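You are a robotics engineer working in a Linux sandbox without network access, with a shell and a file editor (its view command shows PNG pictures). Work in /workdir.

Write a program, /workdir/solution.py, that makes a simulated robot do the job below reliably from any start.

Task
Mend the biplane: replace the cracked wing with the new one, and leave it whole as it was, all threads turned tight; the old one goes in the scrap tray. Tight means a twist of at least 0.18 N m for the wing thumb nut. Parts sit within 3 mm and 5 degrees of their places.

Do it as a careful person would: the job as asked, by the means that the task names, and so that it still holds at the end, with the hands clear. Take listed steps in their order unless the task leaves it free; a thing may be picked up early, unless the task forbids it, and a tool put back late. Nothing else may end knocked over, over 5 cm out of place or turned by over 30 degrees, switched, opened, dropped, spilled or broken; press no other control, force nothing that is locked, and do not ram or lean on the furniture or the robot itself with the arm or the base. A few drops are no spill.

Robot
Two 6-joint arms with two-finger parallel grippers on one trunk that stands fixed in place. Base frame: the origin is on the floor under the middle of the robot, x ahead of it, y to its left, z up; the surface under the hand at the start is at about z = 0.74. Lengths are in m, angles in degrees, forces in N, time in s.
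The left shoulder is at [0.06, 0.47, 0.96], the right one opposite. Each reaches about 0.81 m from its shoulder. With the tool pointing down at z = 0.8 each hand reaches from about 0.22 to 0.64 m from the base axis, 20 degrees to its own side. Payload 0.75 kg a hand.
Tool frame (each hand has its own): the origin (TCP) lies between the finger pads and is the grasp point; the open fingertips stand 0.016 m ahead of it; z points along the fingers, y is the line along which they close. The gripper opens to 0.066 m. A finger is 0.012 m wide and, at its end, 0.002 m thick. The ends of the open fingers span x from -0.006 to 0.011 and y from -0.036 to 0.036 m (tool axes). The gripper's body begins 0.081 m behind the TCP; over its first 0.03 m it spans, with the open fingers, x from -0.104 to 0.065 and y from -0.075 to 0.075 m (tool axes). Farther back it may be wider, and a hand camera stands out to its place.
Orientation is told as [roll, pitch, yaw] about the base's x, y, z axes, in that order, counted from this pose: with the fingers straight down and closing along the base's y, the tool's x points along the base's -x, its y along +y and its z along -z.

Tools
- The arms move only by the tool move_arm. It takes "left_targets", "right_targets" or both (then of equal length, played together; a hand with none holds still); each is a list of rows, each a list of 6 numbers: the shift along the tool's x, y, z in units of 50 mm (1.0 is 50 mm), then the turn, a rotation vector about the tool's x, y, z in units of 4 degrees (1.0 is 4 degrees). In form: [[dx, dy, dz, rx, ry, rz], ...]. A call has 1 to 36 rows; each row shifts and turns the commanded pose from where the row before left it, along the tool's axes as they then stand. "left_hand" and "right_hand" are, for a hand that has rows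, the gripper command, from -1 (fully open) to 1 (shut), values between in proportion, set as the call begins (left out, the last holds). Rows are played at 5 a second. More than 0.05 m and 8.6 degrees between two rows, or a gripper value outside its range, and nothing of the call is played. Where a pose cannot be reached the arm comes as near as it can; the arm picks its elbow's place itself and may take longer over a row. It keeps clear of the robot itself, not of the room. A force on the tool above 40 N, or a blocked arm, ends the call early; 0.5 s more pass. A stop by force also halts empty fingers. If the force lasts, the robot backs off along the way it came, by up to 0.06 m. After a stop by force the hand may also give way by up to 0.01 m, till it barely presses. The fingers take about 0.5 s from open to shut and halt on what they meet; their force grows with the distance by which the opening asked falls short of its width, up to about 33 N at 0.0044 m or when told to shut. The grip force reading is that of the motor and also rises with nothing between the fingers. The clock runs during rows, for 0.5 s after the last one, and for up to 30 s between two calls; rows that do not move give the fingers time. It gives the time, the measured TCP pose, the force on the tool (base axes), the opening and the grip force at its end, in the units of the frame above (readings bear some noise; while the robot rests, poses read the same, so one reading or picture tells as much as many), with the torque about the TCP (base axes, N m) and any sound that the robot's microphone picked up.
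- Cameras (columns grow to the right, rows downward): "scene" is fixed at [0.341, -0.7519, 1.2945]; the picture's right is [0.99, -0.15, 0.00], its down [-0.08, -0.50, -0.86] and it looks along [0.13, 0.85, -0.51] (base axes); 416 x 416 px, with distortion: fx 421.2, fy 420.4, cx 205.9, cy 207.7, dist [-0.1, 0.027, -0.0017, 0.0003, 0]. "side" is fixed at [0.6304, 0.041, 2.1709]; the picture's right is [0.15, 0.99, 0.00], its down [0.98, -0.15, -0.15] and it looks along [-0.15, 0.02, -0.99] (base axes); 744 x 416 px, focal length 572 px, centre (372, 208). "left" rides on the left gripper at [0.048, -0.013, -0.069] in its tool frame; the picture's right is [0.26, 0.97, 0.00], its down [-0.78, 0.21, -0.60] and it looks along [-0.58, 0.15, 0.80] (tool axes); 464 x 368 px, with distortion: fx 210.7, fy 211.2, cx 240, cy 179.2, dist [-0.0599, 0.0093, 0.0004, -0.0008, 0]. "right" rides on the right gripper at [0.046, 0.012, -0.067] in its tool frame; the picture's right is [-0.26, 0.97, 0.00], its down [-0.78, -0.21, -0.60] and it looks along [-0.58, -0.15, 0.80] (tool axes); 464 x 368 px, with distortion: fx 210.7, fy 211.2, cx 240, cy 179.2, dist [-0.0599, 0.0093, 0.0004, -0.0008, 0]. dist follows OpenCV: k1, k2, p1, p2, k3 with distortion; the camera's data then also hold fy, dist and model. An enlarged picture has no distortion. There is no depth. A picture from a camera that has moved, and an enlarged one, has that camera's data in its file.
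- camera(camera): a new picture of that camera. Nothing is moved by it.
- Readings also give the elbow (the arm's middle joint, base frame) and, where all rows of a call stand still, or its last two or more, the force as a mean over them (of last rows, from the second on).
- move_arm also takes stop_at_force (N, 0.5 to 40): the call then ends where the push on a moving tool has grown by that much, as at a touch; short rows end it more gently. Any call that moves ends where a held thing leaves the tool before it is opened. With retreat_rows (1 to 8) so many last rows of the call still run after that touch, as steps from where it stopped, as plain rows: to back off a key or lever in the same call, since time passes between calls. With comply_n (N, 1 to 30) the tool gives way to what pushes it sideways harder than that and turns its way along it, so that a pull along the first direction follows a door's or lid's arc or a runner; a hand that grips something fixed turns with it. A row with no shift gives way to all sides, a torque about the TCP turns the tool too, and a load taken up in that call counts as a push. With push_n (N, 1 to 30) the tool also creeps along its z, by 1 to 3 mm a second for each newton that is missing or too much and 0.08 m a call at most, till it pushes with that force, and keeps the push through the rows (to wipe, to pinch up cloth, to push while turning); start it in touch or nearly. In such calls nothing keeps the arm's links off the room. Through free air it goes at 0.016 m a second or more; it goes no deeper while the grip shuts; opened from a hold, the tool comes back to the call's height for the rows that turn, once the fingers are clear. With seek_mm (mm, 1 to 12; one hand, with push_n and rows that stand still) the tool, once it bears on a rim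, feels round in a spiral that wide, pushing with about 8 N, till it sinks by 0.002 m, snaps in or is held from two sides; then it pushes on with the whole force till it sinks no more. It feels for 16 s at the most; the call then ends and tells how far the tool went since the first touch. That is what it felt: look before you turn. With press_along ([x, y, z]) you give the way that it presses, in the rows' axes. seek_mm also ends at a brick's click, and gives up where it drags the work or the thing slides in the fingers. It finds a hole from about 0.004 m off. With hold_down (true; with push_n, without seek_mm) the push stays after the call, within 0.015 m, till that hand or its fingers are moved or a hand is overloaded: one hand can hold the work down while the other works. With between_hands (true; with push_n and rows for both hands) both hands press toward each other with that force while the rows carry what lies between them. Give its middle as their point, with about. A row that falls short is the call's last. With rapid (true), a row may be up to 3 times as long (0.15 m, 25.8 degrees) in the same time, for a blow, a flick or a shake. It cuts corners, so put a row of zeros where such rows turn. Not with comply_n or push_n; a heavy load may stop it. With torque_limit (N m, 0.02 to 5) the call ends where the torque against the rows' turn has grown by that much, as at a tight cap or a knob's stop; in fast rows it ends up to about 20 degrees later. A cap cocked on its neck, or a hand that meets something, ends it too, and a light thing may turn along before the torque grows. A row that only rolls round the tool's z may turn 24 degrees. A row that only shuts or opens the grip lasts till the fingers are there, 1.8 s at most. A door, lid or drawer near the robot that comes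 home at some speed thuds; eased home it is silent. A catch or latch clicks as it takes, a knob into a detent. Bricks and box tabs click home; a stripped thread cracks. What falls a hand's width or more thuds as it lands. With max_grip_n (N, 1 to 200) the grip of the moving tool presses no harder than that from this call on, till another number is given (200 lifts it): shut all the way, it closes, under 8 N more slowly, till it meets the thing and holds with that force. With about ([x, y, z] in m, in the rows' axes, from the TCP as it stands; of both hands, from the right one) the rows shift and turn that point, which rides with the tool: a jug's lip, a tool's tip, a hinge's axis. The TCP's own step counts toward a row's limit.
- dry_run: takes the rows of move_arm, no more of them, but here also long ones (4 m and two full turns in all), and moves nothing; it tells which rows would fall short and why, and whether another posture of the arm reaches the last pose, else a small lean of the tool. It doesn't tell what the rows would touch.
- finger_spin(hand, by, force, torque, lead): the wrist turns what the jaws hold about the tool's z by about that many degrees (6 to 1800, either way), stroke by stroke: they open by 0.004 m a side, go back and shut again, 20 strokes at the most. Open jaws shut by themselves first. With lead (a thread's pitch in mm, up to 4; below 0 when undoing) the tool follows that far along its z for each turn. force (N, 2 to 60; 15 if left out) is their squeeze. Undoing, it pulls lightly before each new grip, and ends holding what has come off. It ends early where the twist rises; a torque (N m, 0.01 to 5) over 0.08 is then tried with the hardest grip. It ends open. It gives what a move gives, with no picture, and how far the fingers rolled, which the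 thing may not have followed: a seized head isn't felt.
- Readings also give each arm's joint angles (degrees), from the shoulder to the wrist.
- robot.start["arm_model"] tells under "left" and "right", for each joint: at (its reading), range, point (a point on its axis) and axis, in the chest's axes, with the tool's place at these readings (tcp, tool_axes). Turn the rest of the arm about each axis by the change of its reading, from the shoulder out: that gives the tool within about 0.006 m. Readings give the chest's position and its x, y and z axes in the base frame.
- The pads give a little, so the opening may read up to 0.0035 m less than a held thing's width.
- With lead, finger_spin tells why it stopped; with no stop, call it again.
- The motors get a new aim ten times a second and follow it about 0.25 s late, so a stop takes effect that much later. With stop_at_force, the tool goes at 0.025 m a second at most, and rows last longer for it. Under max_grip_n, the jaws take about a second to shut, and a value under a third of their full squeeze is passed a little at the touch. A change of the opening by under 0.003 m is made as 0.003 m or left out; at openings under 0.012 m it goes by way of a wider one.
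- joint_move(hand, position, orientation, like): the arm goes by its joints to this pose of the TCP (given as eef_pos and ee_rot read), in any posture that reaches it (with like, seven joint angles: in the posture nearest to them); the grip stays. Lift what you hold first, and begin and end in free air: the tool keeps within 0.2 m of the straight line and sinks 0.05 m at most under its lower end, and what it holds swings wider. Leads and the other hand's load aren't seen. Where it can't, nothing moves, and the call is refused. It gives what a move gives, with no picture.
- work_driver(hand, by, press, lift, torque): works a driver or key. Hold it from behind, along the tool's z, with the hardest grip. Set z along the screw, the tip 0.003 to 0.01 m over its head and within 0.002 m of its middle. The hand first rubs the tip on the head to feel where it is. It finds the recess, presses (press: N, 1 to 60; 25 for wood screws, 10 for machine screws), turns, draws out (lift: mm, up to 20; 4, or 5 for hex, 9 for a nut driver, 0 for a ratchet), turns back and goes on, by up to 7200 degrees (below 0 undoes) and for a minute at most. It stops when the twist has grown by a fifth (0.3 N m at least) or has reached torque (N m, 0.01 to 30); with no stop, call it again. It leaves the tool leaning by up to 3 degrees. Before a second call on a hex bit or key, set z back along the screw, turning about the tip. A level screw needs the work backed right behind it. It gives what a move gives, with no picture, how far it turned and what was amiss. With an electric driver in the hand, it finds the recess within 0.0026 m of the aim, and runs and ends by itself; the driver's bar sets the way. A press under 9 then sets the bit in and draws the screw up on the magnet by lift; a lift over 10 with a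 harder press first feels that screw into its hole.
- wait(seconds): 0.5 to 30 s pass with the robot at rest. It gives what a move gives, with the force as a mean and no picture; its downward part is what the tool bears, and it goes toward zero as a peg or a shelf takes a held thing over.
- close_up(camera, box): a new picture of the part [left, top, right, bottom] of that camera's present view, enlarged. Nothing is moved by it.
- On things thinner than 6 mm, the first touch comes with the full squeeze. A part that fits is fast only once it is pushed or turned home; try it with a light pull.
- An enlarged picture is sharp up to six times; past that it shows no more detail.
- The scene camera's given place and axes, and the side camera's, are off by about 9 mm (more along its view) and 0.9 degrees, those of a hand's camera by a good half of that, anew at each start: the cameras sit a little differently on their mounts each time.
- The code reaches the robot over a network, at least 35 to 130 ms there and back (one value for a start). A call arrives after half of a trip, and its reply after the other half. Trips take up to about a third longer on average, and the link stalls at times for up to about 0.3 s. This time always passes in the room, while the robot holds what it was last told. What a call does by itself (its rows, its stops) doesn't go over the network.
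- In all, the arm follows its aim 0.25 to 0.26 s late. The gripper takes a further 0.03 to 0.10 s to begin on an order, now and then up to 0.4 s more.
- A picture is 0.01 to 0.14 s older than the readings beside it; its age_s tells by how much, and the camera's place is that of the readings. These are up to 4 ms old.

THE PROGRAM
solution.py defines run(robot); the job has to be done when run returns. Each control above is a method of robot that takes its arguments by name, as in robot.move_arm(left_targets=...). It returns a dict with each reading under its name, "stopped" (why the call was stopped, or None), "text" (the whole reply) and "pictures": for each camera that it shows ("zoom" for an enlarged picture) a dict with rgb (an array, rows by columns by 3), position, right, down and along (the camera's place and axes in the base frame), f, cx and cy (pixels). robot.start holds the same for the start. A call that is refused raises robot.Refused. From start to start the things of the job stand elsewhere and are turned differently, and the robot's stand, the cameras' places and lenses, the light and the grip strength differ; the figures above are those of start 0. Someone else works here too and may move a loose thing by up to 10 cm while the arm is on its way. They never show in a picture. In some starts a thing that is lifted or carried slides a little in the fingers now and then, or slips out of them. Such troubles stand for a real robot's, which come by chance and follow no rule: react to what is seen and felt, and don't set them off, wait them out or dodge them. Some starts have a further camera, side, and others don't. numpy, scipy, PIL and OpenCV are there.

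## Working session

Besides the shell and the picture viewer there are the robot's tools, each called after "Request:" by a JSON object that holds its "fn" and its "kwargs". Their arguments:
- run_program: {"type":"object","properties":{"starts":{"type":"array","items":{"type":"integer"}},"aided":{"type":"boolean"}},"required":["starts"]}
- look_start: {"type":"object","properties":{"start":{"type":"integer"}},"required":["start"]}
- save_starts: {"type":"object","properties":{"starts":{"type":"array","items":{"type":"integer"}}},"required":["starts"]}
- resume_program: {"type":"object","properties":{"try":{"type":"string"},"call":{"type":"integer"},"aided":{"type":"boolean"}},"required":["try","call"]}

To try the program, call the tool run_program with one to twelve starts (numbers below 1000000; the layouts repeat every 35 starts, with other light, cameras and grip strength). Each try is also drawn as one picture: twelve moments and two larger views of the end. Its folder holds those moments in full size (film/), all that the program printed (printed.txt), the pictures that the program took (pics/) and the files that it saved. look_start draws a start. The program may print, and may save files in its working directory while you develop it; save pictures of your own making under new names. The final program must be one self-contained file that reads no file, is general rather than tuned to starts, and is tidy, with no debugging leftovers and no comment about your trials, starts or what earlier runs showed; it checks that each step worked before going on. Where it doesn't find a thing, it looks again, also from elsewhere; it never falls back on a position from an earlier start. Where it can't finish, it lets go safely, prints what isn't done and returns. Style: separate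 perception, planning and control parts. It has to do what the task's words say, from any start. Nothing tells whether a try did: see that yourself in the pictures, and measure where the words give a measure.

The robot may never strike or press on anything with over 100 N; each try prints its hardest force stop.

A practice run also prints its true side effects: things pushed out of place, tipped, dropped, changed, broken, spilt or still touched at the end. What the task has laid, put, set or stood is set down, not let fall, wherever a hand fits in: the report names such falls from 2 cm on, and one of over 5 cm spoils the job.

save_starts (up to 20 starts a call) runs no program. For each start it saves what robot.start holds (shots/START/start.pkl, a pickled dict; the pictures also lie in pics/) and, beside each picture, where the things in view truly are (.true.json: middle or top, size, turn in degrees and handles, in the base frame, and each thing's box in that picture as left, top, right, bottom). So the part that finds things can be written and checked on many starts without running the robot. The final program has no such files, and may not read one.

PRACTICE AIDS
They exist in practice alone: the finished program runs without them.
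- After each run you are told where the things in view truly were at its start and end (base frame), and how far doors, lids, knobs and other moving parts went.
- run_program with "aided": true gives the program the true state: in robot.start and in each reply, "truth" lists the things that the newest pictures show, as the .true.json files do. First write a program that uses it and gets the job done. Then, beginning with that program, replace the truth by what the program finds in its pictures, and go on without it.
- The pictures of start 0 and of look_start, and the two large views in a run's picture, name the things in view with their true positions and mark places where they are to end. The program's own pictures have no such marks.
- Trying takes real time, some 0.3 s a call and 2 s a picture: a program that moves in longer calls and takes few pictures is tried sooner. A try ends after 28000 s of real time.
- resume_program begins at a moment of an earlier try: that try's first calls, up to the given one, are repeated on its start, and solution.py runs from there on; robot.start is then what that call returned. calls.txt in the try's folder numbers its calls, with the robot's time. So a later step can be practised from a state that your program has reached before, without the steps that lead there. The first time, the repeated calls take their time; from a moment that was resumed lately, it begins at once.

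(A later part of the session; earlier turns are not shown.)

```bash
cd /workdir && cat src/m_scrap.py src/n_job.py src/z_dev.py src/f_eyes.py
```

```text
# =============================================================================
# Control: passing the cracked wing to the other hand
# =============================================================================

MEETING_POINT = (0.36, 0.0, TABLE + 0.29)


def hand_over(giver, taker, eyes):
    """The giver holds the wing upright between the arms, and the taker grips it from its other face."""
    wing = giver.load
    hold = grasp(wing, 0.0 if giver.load_pose[0, 0] < 0 else 180.0, depth=2 * wing.height)
    giver.travel(down(*MEETING_POINT, 90 * giver.sign, 90) @ inverse(hold) @ inverse(giver.load_pose), LOOKOUT - 0.05)
    eyes.sight_load(Snapshot(giver))
    face = giver.pose() @ giver.load_pose @ shift(z=-wing.height) @ turn("x", 180)
    hold = hold @ shift(x=2 * wing.aside)
    taker.move(face @ hold @ shift(z=-0.11))
    try:
        face = sight_face(taker, eyes, wing, face, grid(0.04, 0.04, (-0.02, 0.02)))
        taker.move(face @ hold @ shift(z=-0.04))
        face = sight_face(taker, eyes, wing, face, np.zeros((1, 3)))
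        taker.ease(face @ hold, step=0.01)
        giver.play([STILL])
        taker.grip(wing, face)
    except Setback:
        taker.move(taker.pose() @ shift(z=-0.07))
        raise
    giver.let_go()
    giver.move(giver.pose() @ shift(z=-0.07))


def sight_face(hand, eyes, wing, face, shifts):
    """The pose of the wing in the other hand, searched for round these shifts of a guess."""
    shot = Snapshot(hand)
    shot.view.screen_off(shot.own_solids())
    for offset in sorted(shifts, key=norm):
        fit = eyes.fit_near(shot, wing.shape, inverse(shot.camera()) @ face @ shift(*offset), 0.024)
        if fit.good:
            trace("handover", fit.matched, round(fit.share, 2), to_vector(inverse(face) @ shot.camera() @ fit.placed) * S6)  #DEV
            return shot.camera() @ fit.placed
    raise Setback(f"the {hand.side} hand does not see the {wing.name}")


# =============================================================================
# The job
# =============================================================================

ATTEMPTS = 6


class Job:
    def __init__(self, robot):
        self.link, self.kit = Link(robot), Kit()
        self.world = Map(self.kit.things)
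        self.hands = [Hand(self.link, self.world, side) for side in SIDES]
        self.eyes = Eyes(self.kit, self.world)
        self.scout = Scout(self.hands, self.eyes)
        self.room = Room(self.world)
        self.handler = Handler(self.kit, self.scout, self.room)
        self.nut_work = NutWork(self.handler)
        self.worker = self.helper = self.plane_home = None
        self.missing = {}

    def steps(self):
        kit = self.kit
        return [("find the things", self.survey),
                ("bring the plane within reach", self.draw_plane_near),
                ("take off the thumb nut", self.take_off_nut),
                ("take off the upper wing", lambda: self.take_off(kit.upper_wing)),
                ("take off the cabin", lambda: self.take_off(kit.cabin)),
                ("put the cracked wing in the scrap tray", self.scrap_old_wing),
                ("put on the new wing", lambda: self.put_on(kit.new_wing)),
                ("put on the cabin", lambda: self.put_on(kit.cabin)),
                ("put on the upper wing", lambda: self.put_on(kit.upper_wing)),
                ("put on and tighten the thumb nut", self.put_on_nut),
                ("put the plane back in its place", self.return_plane)]

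    def survey(self):
        kit, world = self.kit, self.world
        shots = [shot for hand in self.hands[::-1] for shot in self.scout.tour(hand)]
        for part in kit.mounted():
            world.put(part, np.eye(4), 0.3 * MM, 2.0)
            world.forget(part)
        for thing in (kit.new_wing, kit.plane):
            if not self.scout.search(thing, shots):
                raise Setback(f"the {thing.name} is nowhere to be seen")
        world.known += kit.mounted()
        if not any(self.eyes.locate(shot, kit.tray) for shot in shots) and not self.scout.search(kit.tray, shots):
            raise Setback("the scrap tray is nowhere to be seen")
        self.helper = self.scout.nearer_hand(world.place(kit.tray))
        self.worker, = (hand for hand in self.hands if hand is not self.helper)
        for shot in shots:
            for thing in (kit.new_wing, kit.plane, kit.tray):
                self.eyes.sight_any(shot, thing)
        self.scout.confirm(self.helper, kit.tray)
        for hand in self.hands:
            self.room.heights[hand] = self.eyes.table_heights([shot for shot in shots if shot.hand is hand])

    def draw_plane_near(self):
        self.scout.confirm(self.worker, self.kit.plane)
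        place = self.world.place(self.kit.plane)
        if self.plane_home is None:
            self.plane_home = place
        excess = self.worker.radius(place[:3, 3]) - EASY_REACH
        if excess > 0.008:
            self.nut_work.carry_plane(self.worker, shift(*-excess * self.worker.outward(place[:3, 3])) @ place)
            if self.worker.radius(self.world.place(self.kit.plane)[:3, 3]) > EASY_REACH + 0.012:
                raise Setback("the plane did not come along")

    def plane_is_home(self):
        way = inverse(self.plane_home) @ self.world.place(self.kit.plane)
        return norm(apply(way, PLANE_MIDDLE) - PLANE_MIDDLE) < 0.035 and abs(yaw_of(way)) < 20

    def return_plane(self):
        self.scout.confirm(self.worker, self.kit.plane)
        if not self.plane_is_home():
            self.nut_work.carry_plane(self.worker, self.plane_home)
            if not self.plane_is_home():
                raise Setback("the plane did not come along")

    def take_off_nut(self):
        kit = self.kit
        for part in (kit.upper_wing, kit.cabin):
            self.room.reserve(self.worker, part, self.world.place(kit.plane)[:3, 3])
        if kit.nut.carrier:
            self.nut_work.undo(self.worker)
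        self.take_off(kit.nut)

    def take_off(self, part):
        if self.worker.load is not part and not self.is_clear_of_plane(part):
            self.handler.pick(self.worker, part)
            self.handler.taken_from[part] = None
        if self.worker.load is part:
            self.handler.park(self.worker)

    def is_clear_of_plane(self, part):
        places = [self.world.place(thing)[:2, 3] for thing in (part, self.kit.plane)]
        return part.slant is None and norm(places[0] - places[1]) > 0.17

    def scrap_old_wing(self):
        wing, tray, hand = self.kit.old_wing, self.kit.tray, self.helper
        if not hand.load and not self.worker.load:
            at_hand = not wing.carrier and self.scout.nearer_hand(self.world.place(wing)) is hand
            self.handler.pick(hand if at_hand else self.worker, wing)
        if self.worker.load:
            hand_over(self.worker, hand, self.eyes)
        self.handler.taken_from[wing] = None
        self.scout.confirm(hand, tray)
        places = [at_height(self.world.place(tray), TRAY_FLOOR + wing.height) @ turn("z", yaw) for yaw in (0, 180)]
        best = self.room.best_tool(hand, [place @ inverse(hand.load_pose) for place in places], but=[tray])
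        self.handler.put(hand, places[best], TRAY_FLOOR, within=tray)
        for thing in (tray, wing):
            self.scout.confirm(hand, thing)
        corners = apply(inverse(self.world.place(tray)) @ self.world.place(wing), np.vstack(wing.shape.solids))
        trace("in tray", abs(corners[:, :2]).max(0) * 1000, wing.slant is None)  #DEV
        if wing.slant is not None or (abs(corners[:, :2]) > tray.shape.patch.max(0)).any():
            raise Setback("the cracked wing does not lie in the scrap tray")

    def put_on(self, part):
        if self.worker.load is not part:
            self.handler.pick(self.worker, part, self.handler.seats(part))
        self.handler.mount(self.worker)

    def put_on_nut(self):
        nut = self.kit.nut
        if not nut.carrier:
            if self.worker.load is not nut:
                self.handler.pick(self.worker, nut)
            self.nut_work.start_thread(self.worker)
        self.nut_work.tighten(self.worker)

    def recover(self, setback):
        """Get ready to try a step again: empty the hands if need be, and find what is missing."""
        if isinstance(setback, Lost) and not (isinstance(setback, Dropped) and setback.thing.carrier):
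            self.missing[setback.thing] = setback.last_place
        if type(setback) is not Lost:
            for hand in self.hands:
                self.handler.unload(hand)
        for thing, last_place in list(self.missing.items()):
            plane_was = self.world.place(self.kit.plane)
            either_hand = thing is self.kit.old_wing and not thing.carrier
            self.scout.find(thing, last_place, self.scout.nearer_hand(last_place) if either_hand else self.worker)
            if self.plane_home is not None:
                self.plane_home = self.world.place(self.kit.plane) @ inverse(plane_was) @ self.plane_home
            report_found(self, thing)  #DEV
            del self.missing[thing]

    def attempt(self, step):
        setback = None
        for _ in range(ATTEMPTS):
            try:
                if setback:
                    self.recover(setback)
                return step()
            except Setback as trouble:
                print(f"Setback: {trouble}.")
                trace("SETBACK", trouble, getattr(trouble, "last_place", np.eye(4))[:3, 3] * 1000)  #DEV
                setback = trouble
        raise setback

    def withdraw(self):
        """Set down what the hands hold, and take them clear of the work."""
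        for hand in self.hands:
            for _ in range(ATTEMPTS):
                try:
                    self.handler.unload(hand)
                    self.scout.rest(hand)
                    break
                except Setback as trouble:
                    print(f"Setback: {trouble}.")

    def run(self):
        steps = self.steps()
        for number, (name, step) in enumerate(steps):
            if skip(self, number, name): continue  #DEV
            try:
                self.attempt(step)
            except Setback:
                print("Not done: " + "; ".join(name for name, _ in steps[number:]) + ".")
                break
        self.withdraw()


import pickle, sys, time, io, zlib, base64
np.set_printoptions(precision=2, suppress=True, linewidth=200)
S6=np.array([1000,1000,1000,57.3,57.3,57.3])
LOG = []; BASE=[0]; TRUTH = {}; FIRST=[0]; LAST=[99]; AIDED=[False]; BLOB=None
OUT = open('out.txt', 'w')
def trace(*a): print(len(LOG)+BASE[0], *a, file=OUT, flush=True)
_call = Link.call
def _logged(self, name, **k):
    r = _call(self, name, **k)
    keep = dict(r) if name=='camera' else {a:b for a,b in r.items() if a!='pictures'}
    LOG.append((len(LOG) + 1+BASE[0], name, k, keep, {a: b for a, b in self.readings.items() if a != 'pictures'}))
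    for t in r.get('truth') or []:
        if 'centre' in t: TRUTH[t['name']] = t
    x=extra(r) if name=='move_arm' else ''
    if any(w in x.lower() for w in('sound','heard','thud','click','crack')): trace('TEXT',x)
    return r
Link.call = _logged
NAMES={'biplane':'biplane fuselage','cabin':'red cabin block','thumb nut':'wing thumb nut'}
def truth(name):
    t = TRUTH[NAMES.get(name,name)]; return flat(t['centre'][0], t['centre'][1], t['foot_top_z'][1], t['yaw'])
def extra(r):
    return ' | '.join(l for l in r['text'].split('\n') if not l.startswith(('left_', 'right_', 'chest', 'time', 'left joints', 'right joints')))
def tt(*names): trace('   truth',[(n,TRUTH[n]['centre'],TRUTH[n]['yaw'],TRUTH[n]['tilt']) for n in names or TRUTH if n in TRUTH])
def probe(hand,part,tag):
    if not AIDED[0]: return
    hand.link.picture(hand.side)
    t=TRUTH.get(NAMES.get(part.name,part.name));f=TRUTH.get('biplane fuselage')
    if t and f:
        F=flat(*f['centre'],f['yaw']);d=apply(inverse(F),t['centre'])*1000-(0,-33.6,0)
        trace('PROBE',tag,part.name,'off',d[:2].round(1),'z',t['foot_top_z'],'yaw',wrap(t['yaw']-f['yaw'],180),'tilt',t['tilt'],'plane',f['centre'],f['yaw'],f['tilt'])
class Dump(pickle.Pickler):
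    def persistent_id(self,o):
        if isinstance(o,type) and globals().get(o.__name__) is o and o.__module__==Job.__module__: return o.__name__
        if o is self.robot: return 'robot'
        if isinstance(o,dict) and 'rgb' in o: return 'none'
class Load(pickle.Unpickler):
    def persistent_load(self,n): return self.robot if n=='robot' else None if n=='none' else globals()[n]
def skip(job,number,name):
    if number<FIRST[0] or number>LAST[0]: return True
    trace('=====',number,name,'t',job.link.readings['time'])
    f=open(f'ck_{number}.pkl','wb');pickle.dump((len(LOG)+BASE[0],number),f);d=Dump(f);d.robot=job.link.robot;d.dump((job,TRUTH));f.close()
    return False
def report_found(job,thing):
    p=job.world.place(thing);t=TRUTH.get(NAMES.get(thing.name,thing.name),{})
    trace('FOUND',thing.name,p[:3,3]*1000,round(yaw_of(p)),round(tilt_of(p)),'truth',[t.get(k) for k in('centre','yaw','tilt','foot_top_z')])
def run(robot):
    AIDED[0]='truth' in robot.start
    for t in robot.start.get('truth', []):
        if 'centre' in t: TRUTH[t['name']] = t
    try:
        if BLOB:
            f=io.BytesIO(zlib.decompress(base64.b64decode(BLOB)));BASE[0],FIRST[0]=pickle.load(f);l=Load(f);l.robot=robot;job,T=l.load();job.link.readings=robot.start
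            for k,v in T.items(): TRUTH.setdefault(k,v)
        else: job=Job(robot)
        experiment(job)
    except Exception:
        import traceback; trace(traceback.format_exc()); print('EXC',traceback.format_exc().split('\n')[-2])
    finally: pickle.dump((robot.start, LOG), open('log.pkl', 'wb'))
# =============================================================================
# Perception: finding the things in snapshots
# =============================================================================

FREE_SPREAD = [0.02] * 3 + [0.08] * 3
SLANTS = [np.eye(4)] + [turn(axis, degrees) for axis, sizes in (("y", (12, 25)), ("x", (20,))) for size in sizes for degrees in (size, -size)]
HELD_SPREAD = [0.004, 0.002, 0.004, 0.015, 0.03, 0.1]


class Eyes:
    """Keeps the map in step with what the hands' cameras show."""

    def __init__(self, kit, world):
        self.kit, self.world = kit, world

    def screen(self, shot, but=()):
        """Mark what the hand and the known things hide in a snapshot."""
        others = [apply(self.world.seen_in(shot, thing), solid)
                  for thing in self.world.known if thing not in but for solid in thing.shape.solids]
        shot.view.screen_off(shot.own_solids() + others)

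    def fit_near(self, shot, shape, guess, radius):
        """The fit of a shape that lies within `radius` of a guess."""
        if radius > 5 * MM:
            step = max(radius / 8, 2 * MM)
            guess = search_edges(shot.view, shape, guess, grid(radius, step, (-2 * step, 0, 2 * step)), np.arange(-8, 9, 2), step)
        guess = search_edges(shot.view, shape, guess, grid(3 * MM, MM), shape.fine_yaws(), 1.5 * MM)
        return fit_edges(shot.view, shape, guess, FREE_SPREAD, reaches=(6, 4, 2.5, 2, 2))

    def take_in(self, shot, thing, fit):
        if thing.slant is not None:
            self.enter(thing, shot.camera() @ fit.placed)
            return True
        if thing.shape.symmetry < 90:
            self.world.loosen(thing, 0.0, thing.shape.symmetry)
        if self.world.update(shot, thing, fit, most_surprise=25):
            return True
        self.world.loosen(thing.carrier or thing, 0.02, 10.0)
        self.world.loosen(thing, 0.0, 2.0)
        return self.world.update(shot, thing, fit, most_surprise=60)

    def sight(self, shot, thing):
        """Measure a thing that is about where the map has it; tells whether it was there, and lies as it did."""
        self.screen(shot, but=[thing])
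        guess = self.world.seen_in(shot, thing)
        if len(shown_edges(shot.view, thing.shape, guess)) < 30:
            return False
        for radius in (0.0, 0.016):
            fit = self.fit_near(shot, thing.shape, guess, radius)
            if fit.good:
                return self.take_in(shot, thing, fit)
        trace("no sight", thing.name, fit.matched, round(fit.share, 2))  #DEV
        return False

    def rise_of(self, shot, thing):
        """How far a thing is above its level; None if too little of it shows."""
        self.screen(shot, but=[thing])
        fit = self.fit_near(shot, thing.shape, self.world.seen_in(shot, thing), 0.0)
        trace("rise of", thing.name, fit.matched, ((shot.camera() @ fit.placed)[2, 3] - thing.level) * 1000)  #DEV
        return (shot.camera() @ fit.placed)[2, 3] - thing.level if fit.matched >= 30 else None

    def top_wing(self):
        wings = [wing for wing in self.kit.wings if wing.carrier and wing.slant is None]
        return wings[-1] if wings else None

    def sight_plane(self, shot):
        nut = self.kit.nut
        free_nut = nut if nut.carrier and nut is not shot.load else None
        return any([self.sight(shot, thing) for thing in (self.top_wing(), self.kit.plane, free_nut) if thing])

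    def sight_any(self, shot, thing):
        """Measure a thing; a mounted part goes by the plane."""
        if thing is self.kit.plane or thing.carrier and thing.slant is None:
            return self.sight_plane(shot)
        return self.sight(shot, thing)

    def sight_load(self, shot):
        """Measure how the held part sits in the fingers; tells whether that could be seen."""
        hand, view = shot.hand, shot.view
        shape, prior = hand.load.shape, inverse(hand.mount) @ hand.load_pose
        view.screen_off(shot.fingers)
        slides = np.array([(x, 0, z) for x in np.arange(-10, 10.5, 1.25) for z in np.arange(-6, 6.5, 1.5)]) * MM
        for shifts, pitches in ((np.zeros((1, 3)), [0]), (slides, [0, 4, -4, 8, -8, 14, -14])):
            for pitch in pitches:
                tipped = prior @ turn("y", pitch)
                guess = search_edges(view, shape, tipped, shifts, shape.fine_yaws(), 1.5 * MM)
                fit = fit_edges(view, shape, guess, HELD_SPREAD, tipped, reaches=(6, 4, 2.5, 2, 2))
                if fit.good:
                    trace("load", hand.load.name, fit.matched, round(fit.share, 2), to_vector(inverse(prior) @ fit.placed) * S6)  #DEV
                    hand.load_pose = shot.load_pose = hand.mount @ fit.placed
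                    return True
        trace("no load sight", hand.load.name, fit.matched, round(fit.share, 2))  #DEV
        return False

    def group(self, thing):
        """The loose thing that this is or is mounted on, all that moves with it, and what marks it from afar."""
        root = thing.carrier or thing
        if root is self.kit.plane:
            return root, [root] + self.kit.mounted(), self.top_wing() or root
        return root, [root], root

    def levels(self, part):
        """The heights that a part's top may have where it lies level and loose."""
        floors = {self.kit.new_wing: [REST_TOP], self.kit.old_wing: [TRAY_FLOOR]}.get(part, [])
        return [floor + part.height for floor in floors + [TABLE]]

    def guesses(self, shots, thing):
        """The places of a thing that its colour suggests, the likeliest first."""
        root, group, mark = self.group(thing)
        levels = self.levels(root) + [root.seat, root.gate] * (root not in self.world.known) if root in self.kit.parts else [mark.level]
        found = []
        for shot in shots:
            self.screen(shot, but=group)
            for level in levels:
                found += [(*patch, level) for patch in find_patches(shot.chart(level + mark.shape.patch_height), mark.shape)]
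        return [flat(x, y, level, yaw) for _, x, y, yaw, level in sorted(found, reverse=True)]

    def fits(self, shot, thing):
        """The good fits of a thing's mark in a snapshot; a part that was dropped may lie askew."""
        root, group, mark = self.group(thing)
        guesses = self.guesses([shot], thing)[:5]
        flips = (0, 180) if mark.shape.symmetry == 360 else (0,)
        self.screen(shot, but=group)
        for slant in SLANTS if root in self.kit.parts else SLANTS[:1]:
            for guess in guesses if slant is SLANTS[0] else guesses[:2]:
                starts = [inverse(shot.camera()) @ guess @ slant @ turn("z", flip) for flip in flips]
                fit = max((self.fit_near(shot, mark.shape, start, 0.016) for start in starts), key=lambda f: f.share)
                trace("guess", mark.name, guess[:3, 3] * 1000, fit.matched, round(fit.share, 2))  #DEV
                if fit.good and not self.is_another(shot.camera() @ fit.placed, mark):
                    yield fit

    def is_another(self, place, mark):
        """Whether something of the same colour is known to be at this very place."""
        others = [thing for thing in self.world.known if thing is not mark and thing.shape.paint == mark.shape.paint]
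        return any(norm(self.world.place(thing)[:3, 3] - place[:3, 3]) < 6 * MM for thing in others if thing is not self.kit.plane)

    def enter(self, part, place):
        """Enter a part at a measured pose: on the stud or loose, level or askew."""
        plane, level = self.world.place(self.kit.plane), flat(*place[:3, 3], yaw_of(place))
        on_stud = self.kit.plane in self.world.known and norm(place[:2, 3] - plane[:2, 3]) < 5 * MM
        levels = [part.seat, part.gate] if part is self.kit.nut else [part.seat]
        nearest = min(levels if on_stud else self.levels(part), key=lambda z: abs(z - place[2, 3]))
        sure = 12.0 if part.width > np.ptp(part.shape.patch[:, 0]) - MM else 5.0
        askew = tilt_of(place) > sure or abs(nearest - place[2, 3]) > 5 * MM
        part.level, part.slant = (place[2, 3], inverse(level) @ place) if askew else (nearest, None)
        part.carrier = self.kit.plane if on_stud else None
        self.world.put(part, inverse(plane) @ level if on_stud else level, 0.5 * MM if on_stud else 0.1, 30.0)
        trace("enter", part.name, place[:3, 3] * 1000, round(tilt_of(place), 1), "askew", askew, "on stud", on_stud)  #DEV

    def locate(self, shot, thing):
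        """Find a thing anywhere in a snapshot and enter it in the map; tells whether it was found."""
        root, _, mark = self.group(thing)
        before, was_known = self.world.place(root), root in self.world.known
        for fit in self.fits(shot, thing):
            place = shot.camera() @ fit.placed
            if mark is not root:
                place = self.facing(shot, fit.placed) @ inverse(self.world.offset(mark))
            else:
                place = place @ turn("z", nearest_turn(before, place, root.shape.symmetry))
            if root in self.kit.parts:
                self.enter(root, place)
            else:
                self.world.put(root, place, 0.1, 30.0)
            fit.placed = fit.placed @ turn("z", nearest_turn(self.world.seen_in(shot, mark), fit.placed, mark.shape.symmetry))
            if mark.slant is not None or self.world.update(shot, mark, fit, most_surprise=60):
                return True
            self.world.put(root, before)
            if not was_known:
                self.world.forget(root)
        return False

    def facing(self, shot, wing):
        """The pose of a mounted wing, turned so that its y points to the plane's tail."""
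        plane, drop = self.kit.plane, shift(z=self.kit.plane.level - self.top_wing().level)
        shot.view.screen_off(shot.own_solids() + [apply(wing, solid) for solid in self.top_wing().shape.solids])
        options = [wing @ turn("z", flip) for flip in (0, 180)]
        fits = [self.fit_near(shot, plane.shape, option @ drop, 0.0) for option in options]
        trace("facing", [(f.matched, round(f.share, 2)) for f in fits])  #DEV
        return shot.camera() @ options[int(np.argmax([fit.matched for fit in fits]))]

    def table_heights(self, shots):
        for shot in shots:
            self.screen(shot)
        return chart_heights([shot.chart(TABLE) for shot in shots])


def nearest_turn(wanted, actual, symmetry):
    """The multiple of `symmetry` by which to turn a pose about its z so that it comes nearest to another."""
    twist = yaw_of(inverse(actual) @ wanted)
    return twist - wrap(twist, symmetry)
```

```bash
cd /workdir && cat src/c_vision.py src/d_map.py; cat sum.sh pv.py tr.py lg.py; ls runs/ | tail -20
```

```text
# =============================================================================
# Perception: pictures, and fitting a shape's edges to them
# =============================================================================

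PIXEL_NOISE = 0.7
NUDGES = [from_vector(1e-6 * row) for row in np.eye(6)]


class View:
    """One picture with its lens model, and the solids that hide parts of the scene in it."""

    def __init__(self, picture):
        self.rgb = np.asarray(picture["rgb"], np.float32)
        self.height, self.width = self.rgb.shape[:2]
        self.focal = np.array([picture["f"], picture.get("fy", picture["f"])], float)
        self.centre = np.array([picture["cx"], picture["cy"]], float) - 0.5
        self.distortion = np.array(picture.get("dist", np.zeros(5)), float)
        axes = np.array([picture["right"], picture["down"], picture["along"]], float).T
        self.given = pose(orthonormal(axes), picture["position"])
        self.screens = []
        self._blurred = {}

    def project(self, points):
        """Pixels of points given in the camera's frame."""
        depth = np.maximum(points[..., 2], 1e-3)
        x, y = points[..., 0] / depth, points[..., 1] / depth
        k1, k2, p1, p2, k3 = self.distortion
        r2 = np.minimum(x * x + y * y, 2.5)
        gain = 1 + r2 * (k1 + r2 * (k2 + r2 * k3))
        u = x * gain + 2 * p1 * x * y + p2 * (r2 + 2 * x * x)
        v = y * gain + p1 * (r2 + 2 * y * y) + 2 * p2 * x * y
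        return np.stack([u, v], -1) * self.focal + self.centre

    def blurred(self, sigma):
        if sigma not in self._blurred:
            self._blurred[sigma] = cv2.GaussianBlur(self.rgb, (0, 0), sigma)
        return self._blurred[sigma]

    def colours(self, pixels, sigma):
        image, where = self.blurred(sigma), [pixels[..., 1], pixels[..., 0]]
        return np.stack([map_coordinates(image[..., c], where, order=1, mode="nearest") for c in range(3)], -1)

    def indices(self, pixels):
        return (np.clip(np.rint(pixels[..., 1]), 0, self.height - 1).astype(int),
                np.clip(np.rint(pixels[..., 0]), 0, self.width - 1).astype(int))

    def screen_off(self, solids):
        """Take these convex solids, given in the camera's frame, to hide what lies behind them."""
        self.screens = [ConvexHull(corners).equations - (0, 0, 0, 1.2 * MM) for corners in solids]

    def shows(self, points):
        pixels = self.project(points)
        shown = (pixels > 2).all(-1) & (pixels < (self.width - 3, self.height - 3)).all(-1)
        shown &= (points[..., 2] > 0.01) & (np.linalg.norm(points[..., :2], axis=-1) < 1.6 * points[..., 2])
        short_of_point = 1 - 3 * MM / np.linalg.norm(points, axis=-1)
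        for faces in self.screens:
            slope = points @ faces[:, :3].T + 1e-12
            crossing = -faces[:, 3] / slope
            enters = np.where(slope < 0, crossing, 0.0).max(-1)
            leaves = np.where(slope > 0, crossing, 1.0).min(-1)
            shown &= enters >= np.minimum(leaves, short_of_point)
        return shown


def find_edges(view, edges, placed, reach, sigma):
    """Look along each sample's normal for its edge: the pixels, the normals, and which were found."""
    points, rotation = apply(placed, edges[:, :3]), placed[:3, :3]
    pixels = view.project(points)
    tangents = view.project(points + 1e-4 * edges[:, 3:6] @ rotation.T) - pixels
    normals = np.c_[-tangents[:, 1], tangents[:, 0]]
    normals /= np.linalg.norm(normals, axis=1)[:, None] + 1e-12
    sides = view.project(points + 1e-4 * edges[:, 6:9] @ rotation.T) - pixels
    normals *= np.where((sides * normals).sum(1) < 0, -1.0, 1.0)[:, None]
    steps = np.arange(-reach - 1, reach + 1.01, 0.5)
    profile = (view.colours(pixels[:, None] + steps[:, None] * normals[:, None], sigma) * edges[:, None, 9:12]).sum(-1)
    slope, steps = profile[:, 2:] - profile[:, :-2], steps[1:-1]
    peaks = (slope[:, 1:-1] >= slope[:, :-2]) & (slope[:, 1:-1] >= slope[:, 2:])
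    best = 1 + np.argmax(peaks * slope[:, 1:-1] * (1 - 0.3 * (steps[1:-1] / reach) ** 2), 1)
    before, peak, after = (slope[np.arange(len(best)), best + k] for k in (-1, 0, 1))
    offset = steps[best] + 0.25 * np.clip((before - after) / np.minimum(before - 2 * peak + after, -1e-6), -2, 2)
    found = (peak > 3.0 / max(sigma, 1.0)) & (peak >= before) & (peak >= after)
    return pixels + offset[:, None] * normals, normals, found


def shown_edges(view, shape, placed):
    edges = shape.edges(inverse(placed)[:3, 3])
    return edges[view.shows(apply(placed, edges[:, :3]))]


class Fit:
    """A shape's pose in a camera's frame, and how well the picture bears it out along x and along y."""

    def __init__(self, placed, information, edges, matched):
        self.placed, self.information, self.matched = placed, information, int(matched.sum())
        groups = [abs(edges[:, 3 + axis]) < 0.7 for axis in (0, 1)]
        self.share = min(matched[group].sum() / (group.sum() + 3) for group in groups)
        self.good = self.share > 0.55 and self.matched >= 25


def fit_edges(view, shape, guess, spread, prior=None, reaches=(8, 4, 2.5, 2, 2)):
    """Move a shape, within about `spread` of `prior` in its own axes, till its edges lie on those in the view."""
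    prior = guess if prior is None else prior
    stiffness = 1 / np.asarray(spread, float) ** 2
    placed = guess
    for reach in reaches:
        edges = shown_edges(view, shape, placed)
        pixels, normals, found = find_edges(view, edges, placed, reach, 1.5 if reach > 6 else 1.0 if reach > 3 else 0.7)

        def residuals(at):
            return ((view.project(apply(at, edges[:, :3])) - pixels) * normals).sum(1)

        for iteration in range(4):
            error = residuals(placed)
            jacobian = np.stack([(residuals(placed @ nudge) - error) / 1e-6 for nudge in NUDGES], 1)
            scale = max(reach * 0.5 ** (iteration + 1), 0.5)
            weight = found / (1 + (error / scale) ** 2) ** 2 / PIXEL_NOISE ** 2
            information = jacobian.T @ (jacobian * weight[:, None])
            pull = jacobian.T @ (weight * error) + stiffness * to_vector(inverse(prior) @ placed)
            placed = placed @ from_vector(-np.linalg.solve(information + np.diag(stiffness), pull))
    return Fit(placed, information, edges, found & (abs(residuals(placed)) < 1.0))


def search_edges(view, shape, guess, shifts, yaws=(0.0,), gap=2 * MM):
    """The best of a grid of shifts and yaws of a shape, by the contrast across its edges."""
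    edges = shown_edges(view, shape, guess)
    edges = edges[::max(1, len(edges) // 100)]
    size = gap * view.focal[0] / max(norm(guess[:3, 3]), 0.05)
    image = view.blurred(round(max(0.7, 0.4 * size), 1))
    best_score, best = -np.inf, guess
    for yaw in yaws:
        turned = turn("z", yaw)
        points = apply(turned, edges[:, :3])[None] + shifts[:, None]
        across = gap * apply(turned, edges[:, 6:9])
        strong, weak = (image[view.indices(view.project(apply(guess, points + s * across)))] for s in (1, -1))
        scores = np.clip(((strong - weak) * edges[:, 9:12]).sum(-1), -30, 40).sum(1)
        k = int(np.argmax(scores))
        if scores[k] > best_score:
            best_score, best = scores[k], guess @ shift(*shifts[k]) @ turned
    return best


def grid(radius, step, heights=(0.0,)):
    line = np.arange(-round(radius / step), round(radius / step) + 1) * step
    return np.array([(x, y, z) for x in line for y in line for z in heights])


def find_mount(view, opening, nominal):
    """Where a hand's camera truly sits in its tool's frame, from the outline of the fingers."""
    fingers = Fingers(opening)
    guess = search_edges(view, fingers, inverse(nominal), grid(14 * MM, MM, np.arange(-15, 16, 3) * MM), gap=MM)
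    fit = fit_edges(view, fingers, guess, [0.02] * 3 + [0.005] * 3, reaches=(5, 3, 2, 2))
    return inverse(fit.placed)


# =============================================================================
# Perception: where the things are, and how far the arms' readings are off
# =============================================================================

SIDES = ("left", "right")
ARM_DOUBT = np.r_[np.radians([0.7, 1.0, 1.2, 2.0, 2.0, 2.0]), [0.0008] * 3, np.radians([0.5, 0.5, 0.5])]
SIGHTING_NOISE = np.r_[[0.00025] * 3, np.radians([0.15, 0.15, 0.1])]
DRIFT_PER_METRE = 0.25


class Map:
    """A Kalman filter over the errors of both arms and the places (x, y, yaw) of the things.

    The place of a mounted part counts from the thing that carries it.
    """

    def __init__(self, things):
        self.slots = {side: np.arange(12) + 12 * k for k, side in enumerate(SIDES)}
        self.slots.update({thing: np.arange(3) + 24 + 3 * k for k, thing in enumerate(things)})
        self.state = np.zeros(24 + 3 * len(things))
        self.covariance = np.diag(np.r_[ARM_DOUBT, ARM_DOUBT, np.zeros(3 * len(things))] ** 2)
        self.known, self.last_seen_from = [], {}

    def arm_errors(self, side):
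        return self.state[self.slots[side]]

    def put(self, thing, place, doubt=0.03, yaw_doubt=15.0):
        """Enter a thing, forgetting what was known of it."""
        slot = self.slots[thing]
        self.state[slot] = place[0, 3], place[1, 3], np.radians(yaw_of(place))
        self.covariance[slot, :] = self.covariance[:, slot] = 0
        self.loosen(thing, doubt, yaw_doubt)
        if thing not in self.known:
            self.known.append(thing)

    def forget(self, thing):
        if thing in self.known:
            self.known.remove(thing)

    def loosen(self, thing, doubt, yaw_doubt):
        """The thing may have shifted and turned by about this much."""
        slot = self.slots[thing]
        self.covariance[slot, slot] += np.array([doubt, doubt, np.radians(yaw_doubt)]) ** 2

    def offset(self, thing, state=None):
        x, y, yaw = (self.state if state is None else state)[self.slots[thing]]
        return flat(x, y, 0.0, np.degrees(yaw))

    def place(self, thing, state=None):
        base = self.offset(thing.carrier, state) if thing.carrier else np.eye(4)
        level = base @ self.offset(thing, state) @ shift(z=thing.level)
        return level if thing.slant is None else level @ thing.slant

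    def seen_in(self, shot, thing, state=None):
        """The thing's pose in the frame of the camera that took a snapshot."""
        state = self.state if state is None else state
        return inverse(shot.camera(state[self.slots[shot.side]])) @ self.place(thing, state)

    def drift(self, shot):
        """An arm's errors change as it goes to another posture."""
        arm, here = self.slots[shot.side], shot.camera(np.zeros(12))
        way = difference(here, self.last_seen_from.get(shot.side, here))
        self.last_seen_from[shot.side] = here
        self.covariance[arm, arm] += (ARM_DOUBT * DRIFT_PER_METRE * (norm(way[:3]) + 0.1 * norm(way[3:]))) ** 2

    def update(self, shot, thing, fit, most_surprise):
        """Take in a sighting of a level thing, unless it is too far from what was expected."""
        self.drift(shot)
        noise = np.linalg.inv(fit.information + np.eye(6)) + np.diag(SIGHTING_NOISE ** 2)
        involved = np.concatenate([self.slots[key] for key in (shot.side, thing, thing.carrier) if key])

        def miss(state):
            return to_vector(inverse(fit.placed) @ self.seen_in(shot, thing, state))

        state = self.state
        for _ in range(3):
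            error, jacobian = miss(state), np.zeros((6, len(state)))
            for k in involved:
                jacobian[:, k] = (miss(state + 1e-6 * np.eye(len(state))[k]) - error) / 1e-6
            innovation = -error - jacobian @ (self.state - state)
            spread = jacobian @ self.covariance @ jacobian.T + noise
            gain = self.covariance @ jacobian.T @ np.linalg.inv(spread)
            state = self.state + gain @ innovation
        surprise = innovation @ np.linalg.solve(spread, innovation)
        trace("update", thing.name, fit.matched, round(fit.share, 2), innovation * S6, round(surprise, 1))  #DEV
        if surprise > most_surprise:
            return False
        self.state, self.covariance = state, self.covariance - gain @ spread @ gain.T
        return True


# usage: sh sum.sh RUNGLOB [extra grep -v pattern]
for x in runs/$1*; do echo "== $x"; grep -v -E " move | update | servo [0-9]| load |guess|facing|spot${2:+|$2}" $x/out.txt | grep -v -E '^ +(File|[~^]|[a-z])' | cut -c1-190; done
# python3 pv.py RUN n1,n2,... : montage of the pictures at or before these calls
from an import *
st,L=pickle.load(open(glob.glob(f'runs/{sys.argv[1]}*')[0]+'/log.pkl','rb'));P={n:r['pictures'][k['camera']]['rgb'] for n,name,k,r,rd in L if name=='camera'}
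ims=[]
for n in map(int,sys.argv[2].split(',')):
    m=max(k for k in P if k<=n);im=np.ascontiguousarray(np.array(P[m],np.uint8)[...,::-1]);cv2.putText(im,str(m),(4,16),0,.55,(255,255,255),2);ims.append(im)
c=min(3,len(ims))
while len(ims)%c: ims.append(ims[0]*0)
cv2.imwrite('tmp/a.png',np.vstack([np.hstack(ims[i:i+c]) for i in range(0,len(ims),c)]))
import pickle,sys,glob
d=sys.argv[1];names=sys.argv[2].split(',');a=int(sys.argv[3]) if len(sys.argv)>3 else 0;b=int(sys.argv[4]) if len(sys.argv)>4 else 9999
st,L=pickle.load(open(glob.glob(f'runs/{d}*')[0]+'/log.pkl','rb'));last={}
for n,name,k,r,rd in L:
    for t in r.get('truth') or []:
        if 'centre' in t and any(x in t['name'] for x in names) and a<=n<=b:
            v=(t['centre'],t['yaw'],t['tilt']);p=last.get(t['name'])
            if p is None or max(abs(x-y) for x,y in zip(v[0],p[0]))>.0025 or abs(v[1]-p[1])>1.5 or abs(v[2]-p[2])>1.5: print(n,t['name'][:8],*v,end=' | ');last[t['name']]=v
print()
import pickle,sys,glob
d=sys.argv[1]; a,b=int(sys.argv[2]),int(sys.argv[3]); s=sys.argv[4] if len(sys.argv)>4 else 'left'
st,L=pickle.load(open(glob.glob(f'runs/{d}*')[0]+'/log.pkl','rb'))
for n,name,k,r,rd in L[a-1:b]:
    kk={x:(len(v) if x.endswith('targets') else v) for x,v in k.items()}
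    if name in('camera','close_up'): print(n,name,kk);continue
    print(n,name,kk,r['time'],r[s+'_eef_pos'],r[s+'_ee_rot'],'F',r[s+'_ft_force'],'T',r[s+'_torque'],r[s+'_width'],r['stopped'] or '',' | '.join(l for l in r['text'].split('\n') if not l.startswith(('left_', 'right_', 'chest', 'time', 'left joints', 'right joints'))))
023_start50
023_start51
023_start52
023_start53
023_start54
024_start49
024_start53
025_start53
026_start47
026_start48
026_start49
026_start50
026_start52
026_start53
027_start48
027_start49
027_start50
027_start52
027_start65
027_start75
```

```bash
cd /workdir && sh sum.sh 027_start50 "stroke|dip|lined|PROBE|PRESS" | cut -c1-220 | tail -50; cat runs/027_start50/printed.txt | head -30
```

```text
== runs/027_start50
0 ===== 0 find the things t 0.0
20 enter new wing [395.06 404.54 760.14] 2.2 askew False on stud False
23 no sight upper wing 54 0.5
23 no sight thumb nut 15 0.0
23 no sight thumb nut 13 0.03
23 no sight thumb nut 16 0.14
23 no sight scrap tray 62 0.19
23 no sight upper wing 58 0.0
23 no sight biplane 17 0.0
23 no sight thumb nut 35 0.38
29 ===== 1 bring the plane within reach t 71.1
33 no sight thumb nut 8 0.12
33 ===== 2 take off the thumb nut t 83.7
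35 no sight thumb nut 41 0.48
44 servo FAILED 6 2 [1.68 0.24 1.84] [-0.33 -0.3   0.11]
63 servo FAILED 8 3 [ 1.8  -0.28  1.71] [-0.13 -0.13 -0.03]
99 servo FAILED 8 0 [-1.29 -0.27 -1.18] [-0.2   0.29 -0.37]
137 rise of upper wing 114 -0.10184982939820397
146 ===== 3 take off the upper wing t 242.8
163 ===== 4 take off the cabin t 266.8
185 ===== 5 put the cracked wing in the scrap tray t 295.1
201 handover 160 0.82 [ 35.61 -40.43 -13.88   2.81  -5.79   0.74]
203 handover 181 0.97 [-10.29   1.88  -1.93   0.84   0.01  -0.47]
215 no sight scrap tray 0 0.0
218 CUT stops so far: 1, the hardest at 40 N | stopped in row 8 (right hand): the force on the tool passed its limit at 40 N (the readings are from after the stop); the commanded pose is now
218 SETBACK the right hand was held up on its way [0. 0. 0.]
223 SETBACK something is in the way of the cracked wing [0. 0. 0.]
227 SETBACK something is in the way of the cracked wing [0. 0. 0.]
231 SETBACK something is in the way of the cracked wing [0. 0. 0.]
235 SETBACK something is in the way of the cracked wing [0. 0. 0.]
239 SETBACK something is in the way of the cracked wing [0. 0. 0.]
Setback: the right hand was held up on its way.
Setback: something is in the way of the cracked wing.
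Setback: something is in the way of the cracked wing.
Setback: something is in the way of the cracked wing.
Setback: something is in the way of the cracked wing.
Setback: something is in the way of the cracked wing.
Not done: put the cracked wing in the scrap tray; put on the new wing; put on the cabin; put on the upper wing; put on and tighten the thumb nut; put the plane back in its place.
Setback: something is in the way of the cracked wing.
Setback: something is in the way of the cracked wing.
Setback: something is in the way of the cracked wing.
Setback: something is in the way of the cracked wing.
Setback: something is in the way of the cracked wing.
Setback: something is in the way of the cracked wing.
```

```bash
cd /workdir && sh sum.sh 027_start49 "dip|lined|PROBE" | cut -c1-220 | head -70; cat runs/027_start49/printed.txt | head -30
```

```text
== runs/027_start49
0 ===== 0 find the things t 0.0
21 enter new wing [610.25 287.66 760.06] 3.5 askew False on stud False
24 no sight new wing 0 0.0
24 no sight biplane 3 0.05
24 no sight scrap tray 69 0.24
24 no sight scrap tray 14 0.05
24 no sight thumb nut 26 0.34
24 no sight thumb nut 30 0.34
28 no sight scrap tray 41 0.22
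30 no sight scrap tray 32 0.16
32 ===== 1 bring the plane within reach t 75.0
36 no sight thumb nut 12 0.14
36 ===== 2 take off the thumb nut t 88.4
44 stroke -20 0.8591 -0.092 [3.4, -0.8, 13.2] 0.8636
46 stroke -307 0.8599 0.003 [-2.7, 1.6, 7.5] 0.8641
58 stroke -323 0.8608 -0.041 [1.3, -0.6, 9.4] 0.8647
66 stroke -324 0.8617 -0.033 [3.0, -1.1, 5.0] 0.8661
73 stroke -323 0.8626 0.01 [1.0, -0.3, 6.6] 0.8675
74 PRESS 0.0 [-2.2, 0.3, -4.2]
81 stroke -322 0.8635 -0.021 [1.0, -0.1, 10.3] 0.868
82 PRESS 0.0 [4.4, -2.6, 6.2]
83 PRESS 0.0 [1.4, -1.4, -3.8]
88 PRESS 6.0 [-3.2, 1.3, 1.8]
90 stroke -323 0.8644 0.014 [1.5, -0.3, 14.1] 0.8694
91 PRESS 0.0 [1.0, -0.6, 4.6]
101 stroke -324 0.865 -0.001 [-4.0, 1.3, 4.7] 0.8696
108 stroke -323 0.865 -0.025 [4.0, -3.4, 8.8] 0.8696
111 rise of upper wing 60 0.13616566363228166
112 CUT stopped in row 4 (left hand): the held thing left the tool; the commanded pose is now the measured one
112 SETBACK the thumb nut slipped out of the fingers [385.96 252.93 923.52]
119 no sight biplane 51 0.5
119 enter thumb nut [553.93 316.15 861.75] 11.7 askew True on stud False
119 FOUND thumb nut [553.93 316.15 861.75] -57 12 truth [[0.384, 0.237, 0.86], -70.0, 90, [0.844, 0.876]]
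121 no sight thumb nut 17 0.1
121 SETBACK the thumb nut is not where it was last seen [553.93 316.15 861.75]
124 no sight upper wing 39 0.0
177 SETBACK the thumb nut is nowhere to be seen [0. 0. 0.]
181 no sight upper wing 39 0.0
232 enter thumb nut [ 715.56 -222.12  759.89] 2.6 askew True on stud False
232 FOUND thumb nut [ 715.56 -222.12  759.89] -45 3 truth [[0.384, 0.237, 0.86], -70.0, 90, [0.844, 0.876]]
232 SETBACK the thumb nut is out of reach [0. 0. 0.]
232 SETBACK the thumb nut is out of reach [0. 0. 0.]
232 SETBACK the thumb nut is out of reach [0. 0. 0.]
Setback: the thumb nut slipped out of the fingers.
Setback: the thumb nut is not where it was last seen.
Setback: the thumb nut is nowhere to be seen.
Setback: the thumb nut is out of reach.
Setback: the thumb nut is out of reach.
Setback: the thumb nut is out of reach.
Not done: take off the thumb nut; take off the upper wing; take off the cabin; put the cracked wing in the scrap tray; put on the new wing; put on the cabin; put on the upper wing; put on and tighten the thumb nut; put the plane back in its place.
```

```bash
cd /workdir && sed -n '/^201/,/^231/p' runs/027_start50/out.txt | cut -c1-260; python3 tr.py 027_start50 tray,cracked,fuselage; python3 pv.py 027_start50 203,210,213,215,217,221
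```

```text
201 handover 160 0.82 [ 35.61 -40.43 -13.88   2.81  -5.79   0.74]
202 move right [ 402.38  -43.1  1114.73] [ 0.82 -1.06  2.05  0.49 -0.09  0.07] [-0.7, 0.3, -1.1]
203 handover 181 0.97 [-10.29   1.88  -1.93   0.84   0.01  -0.47]
204 move right [ 398.6    -0.48 1108.69] [1.14 0.05 2.59 0.45 0.07 0.04] [-2.2, -0.5, -2.2]
208 move left [ 359.63   65.95 1029.06] [ 1.96 -0.33  1.94 -0.36 -0.15  0.11] [-4.2, 1.9, -1.8]
209 move left [ 357.68   66.28 1070.  ] [-0.61  0.29 -0.95 -0.12  0.41 -0.05] [3.7, -2.3, -2.8]
210 move left [ 299.81  470.12 1070.  ] [-0.01 -0.28 -2.57  0.45  0.36  0.05] [1.0, -0.1, 4.1]
211 move right [ 574.93 -380.08 1070.  ] [-0.6  -0.92  6.32 -0.1  -0.39  0.09] [11.0, 2.5, 2.7]
212 update scrap tray 58 0.57 [ 18.35  11.97 -10.15  -0.44  -1.77   0.72] 147.5
212 update scrap tray 58 0.57 [ 18.27  11.88 -10.48  -0.44  -1.75   0.72] 7.7
213 move right [ 462.39 -216.19  930.  ] [ 1.1   1.13 -2.11 -0.09 -0.03 -0.35] [1.8, 1.2, 0.5]
214 move right [ 462.39 -216.19  814.5 ] [-0.03  0.65 -1.43 -0.11 -0.04 -0.01] [0.3, 0.8, -0.2]
215 no sight scrap tray 0 0.0
216 move right [ 462.39 -216.19  774.5 ] [ -3.74  -1.46 -13.37  -0.77   1.08   0.03] [-0.2, -1.4, 15.5]
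217 load cracked wing 164 0.88 [-2.6   0.6   1.31  0.17  0.27  0.02]
218 CUT stops so far: 1, the hardest at 40 N | stopped in row 8 (right hand): the force on the tool passed its limit at 40 N (the readings are from after the stop); the commanded pose is now the measured one
218 move right [ 461.8  -218.77  759.22] [ -7.98  -6.39 -29.1   -1.37   2.57  -0.01] [-2.9, -1.4, 3.3]
218 SETBACK the right hand was held up on its way [0. 0. 0.]
219 move right [ 469.78 -212.39  930.  ] [ 1.39  0.8   1.47  0.11 -0.29 -0.05] [-5.9, -3.8, -0.1]
219 spot cracked wing [ 308. -104.  746.] 105 0.034
220 move right [ 315.49 -131.55  930.  ] [ 0.28  0.35  4.17  0.32 -0.05  0.22] [2.5, 5.0, -0.1]
221 move right [ 315.49 -131.55  769.32] [ 0.38  1.42  2.26  0.06 -0.05  0.14] [2.7, 3.3, -0.2]
222 load cracked wing 167 0.89 [ 0.    0.02 -0.01 -0.01 -0.02  0.06]
223 move right [ 315.44 -131.57  755.22] [-0.68 -0.13 -9.1  -0.16  0.09 -0.12] [-5.8, -7.2, 16.7]
223 SETBACK something is in the way of the cracked wing [0. 0. 0.]
224 move right [ 316.12 -131.44  930.  ] [ 0.37 -0.77  0.69  0.16 -0.03 -0.02] [3.2, 4.3, -0.1]
224 spot cracked wing [ 308. -104.  746.] 105 0.034
225 move right [ 315.44 -131.57  769.32] [ 0.24  1.77 -0.72  0.43 -0.17  0.18] [-2.8, -4.9, -0.1]
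226 load cracked wing 167 0.89 [ 0.14 -0.02  0.04 -0.04  0.    0.02]
227 move right [ 315.42 -131.43  755.19] [-2.1  -1.48 -9.2  -0.41  0.31 -0.22] [-2.3, -3.9, 14.6]
227 SETBACK something is in the way of the cracked wing [0. 0. 0.]
228 move right [ 317.52 -129.95  930.  ] [ 0.96 -0.79  1.24  0.06 -0.05  0.08] [-1.8, -1.3, -0.2]
228 spot cracked wing [ 308. -104.  746.] 105 0.034
229 move right [ 315.42 -131.43  769.28] [ 2.58  1.49  0.37  0.44 -0.19  0.46] [-3.9, -4.0, 0.2]
230 load cracked wing 167 0.89 [-0.13  0.02 -0.07  0.03 -0.04 -0.02]
231 move right [ 315.44 -131.56  755.22] [-0.95 -3.53 -9.16 -0.59  0.3  -0.41] [-1.5, -2.8, 13.1]
1 biplane  [0.461, 0.138, 0.799] -170.0 0 | 1 cracked  [0.455, 0.171, 0.801] -170.0 0 | 1 scrap tr [0.5, -0.2, 0.751] -90.0 0 | 51 biplane  [0.464, 0.141, 0.799] -167.0 0 | 51 cracked  [0.456, 0.174, 0.801] -167.0 0 | 66 biplane  [0.464, 0.144, 0.799] -164.0 0 | 66 cracked  [0.455, 0.177, 0.801] -164.0 0 | 79 biplane  [0.463, 0.148, 0.799] -162.0 0 | 79 cracked  [0.453, 0.18, 0.801] -162.0 0 | 87 biplane  [0.465, 0.152, 0.799] -159.0 0 | 87 cracked  [0.453, 0.184, 0.801] -159.0 0 | 109 biplane  [0.466, 0.154, 0.799] -157.0 0 | 109 cracked  [0.453, 0.185, 0.801] -157.0 0 | 119 biplane  [0.466, 0.157, 0.799] -156.0 0 | 119 cracked  [0.452, 0.188, 0.801] -155.0 0 | 195 cracked  [0.453, 0.189, 0.925] -155.0 1 | 197 cracked  [0.452, 0.189, 1.013] -155.0 1 | 198 cracked  [0.396, 0.014, 1.056] -172.0 90 | 200 cracked  [0.395, 0.014, 1.056] -162.0 90 | 202 cracked  [0.395, 0.014, 1.056] -144.0 90 | 204 cracked  [0.395, 0.014, 1.056] -137.0 90 | 205 cracked  [0.395, 0.014, 1.056] -135.0 90 | 206 cracked  [0.394, 0.014, 1.056] -153.0 90 | 207 cracked  [0.394, 0.014, 1.056] -147.0 90 | 208 cracked  [0.394, 0.014, 1.057] -145.0 90 | 209 cracked  [0.394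, 0.014, 1.057] -143.0 90 | 210 cracked  [0.394, 0.014, 1.057] -152.0 90 | 211 cracked  [0.609, -0.359, 1.051] -148.0 175 | 213 cracked  [0.466, -0.18, 0.918] -88.0 174 | 214 cracked  [0.465, -0.18, 0.802] -88.0 174 | 216 cracked  [0.467, -0.177, 0.775] -88.0 173 | 216 scrap tr [0.504, -0.197, 0.751] -90.0 0 | 218 cracked  [0.471, -0.175, 0.776] -88.0 172 | 218 scrap tr [0.508, -0.194, 0.751] -90.0 0 | 219 cracked  [0.474, -0.176, 0.915] -89.0 172 | 220 cracked  [0.311, -0.093, 0.913] -74.0 175 | 221 cracked  [0.306, -0.094, 0.755] -73.0 175 | 224 cracked  [0.311, -0.091, 0.916] -74.0 174 | 225 cracked  [0.306, -0.095, 0.758] -73.0 175 | 227 cracked  [0.307, -0.091, 0.753] -73.0 174 | 228 cracked  [0.312, -0.09, 0.916] -74.0 174 | 229 cracked  [0.304, -0.094, 0.757] -73.0 175 | 231 cracked  [0.306, -0.089, 0.753] -73.0 174 | 232 cracked  [0.311, -0.088, 0.917] -73.0 174 | 233 cracked  [0.306, -0.093, 0.758] -73.0 175 | 235 cracked  [0.307, -0.091, 0.753] -72.0 174 | 236 cracked  [0.311, -0.09, 0.918] -73.0 174 | 237 cracked  [0.307, -0.093, 0.758] -73.0 175 | 239 cracked  [0.307, -0.092, 0.753] -73.0 174 | 240 cracked  [0.312, -0.091, 0.918] -74.0 174 | 241 cracked  [0.304, -0.095, 0.758] -73.0 175 | 243 cracked  [0.307, -0.091, 0.753] -73.0 174 | 244 cracked  [0.312, -0.089, 0.918] -74.0 174 | 245 cracked  [0.305, -0.093, 0.757] -73.0 175 | 247 cracked  [0.307, -0.091, 0.753] -73.0 175 | 248 cracked  [0.312, -0.089, 0.918] -74.0 174 | 249 cracked  [0.307, -0.093, 0.761] -73.0 175 | 251 cracked  [0.307, -0.093, 0.753] -73.0 175 | 252 cracked  [0.312, -0.091, 0.918] -74.0 174 | 253 cracked  [0.306, -0.093, 0.759] -73.0 175 | 255 cracked  [0.307, -0.09, 0.753] -73.0 174 | 256 cracked  [0.313, -0.089, 0.919] -74.0 174 | 257 cracked  [0.308, -0.093, 0.758] -73.0 175 | 259 cracked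  [0.308, -0.091, 0.753] -73.0 174 | 260 cracked  [0.314, -0.09, 0.918] -75.0 174 | 261 cracked  [0.308, -0.093, 0.759] -73.0 175 | 263 cracked  [0.307, -0.093, 0.753] -73.0 174 | 
```

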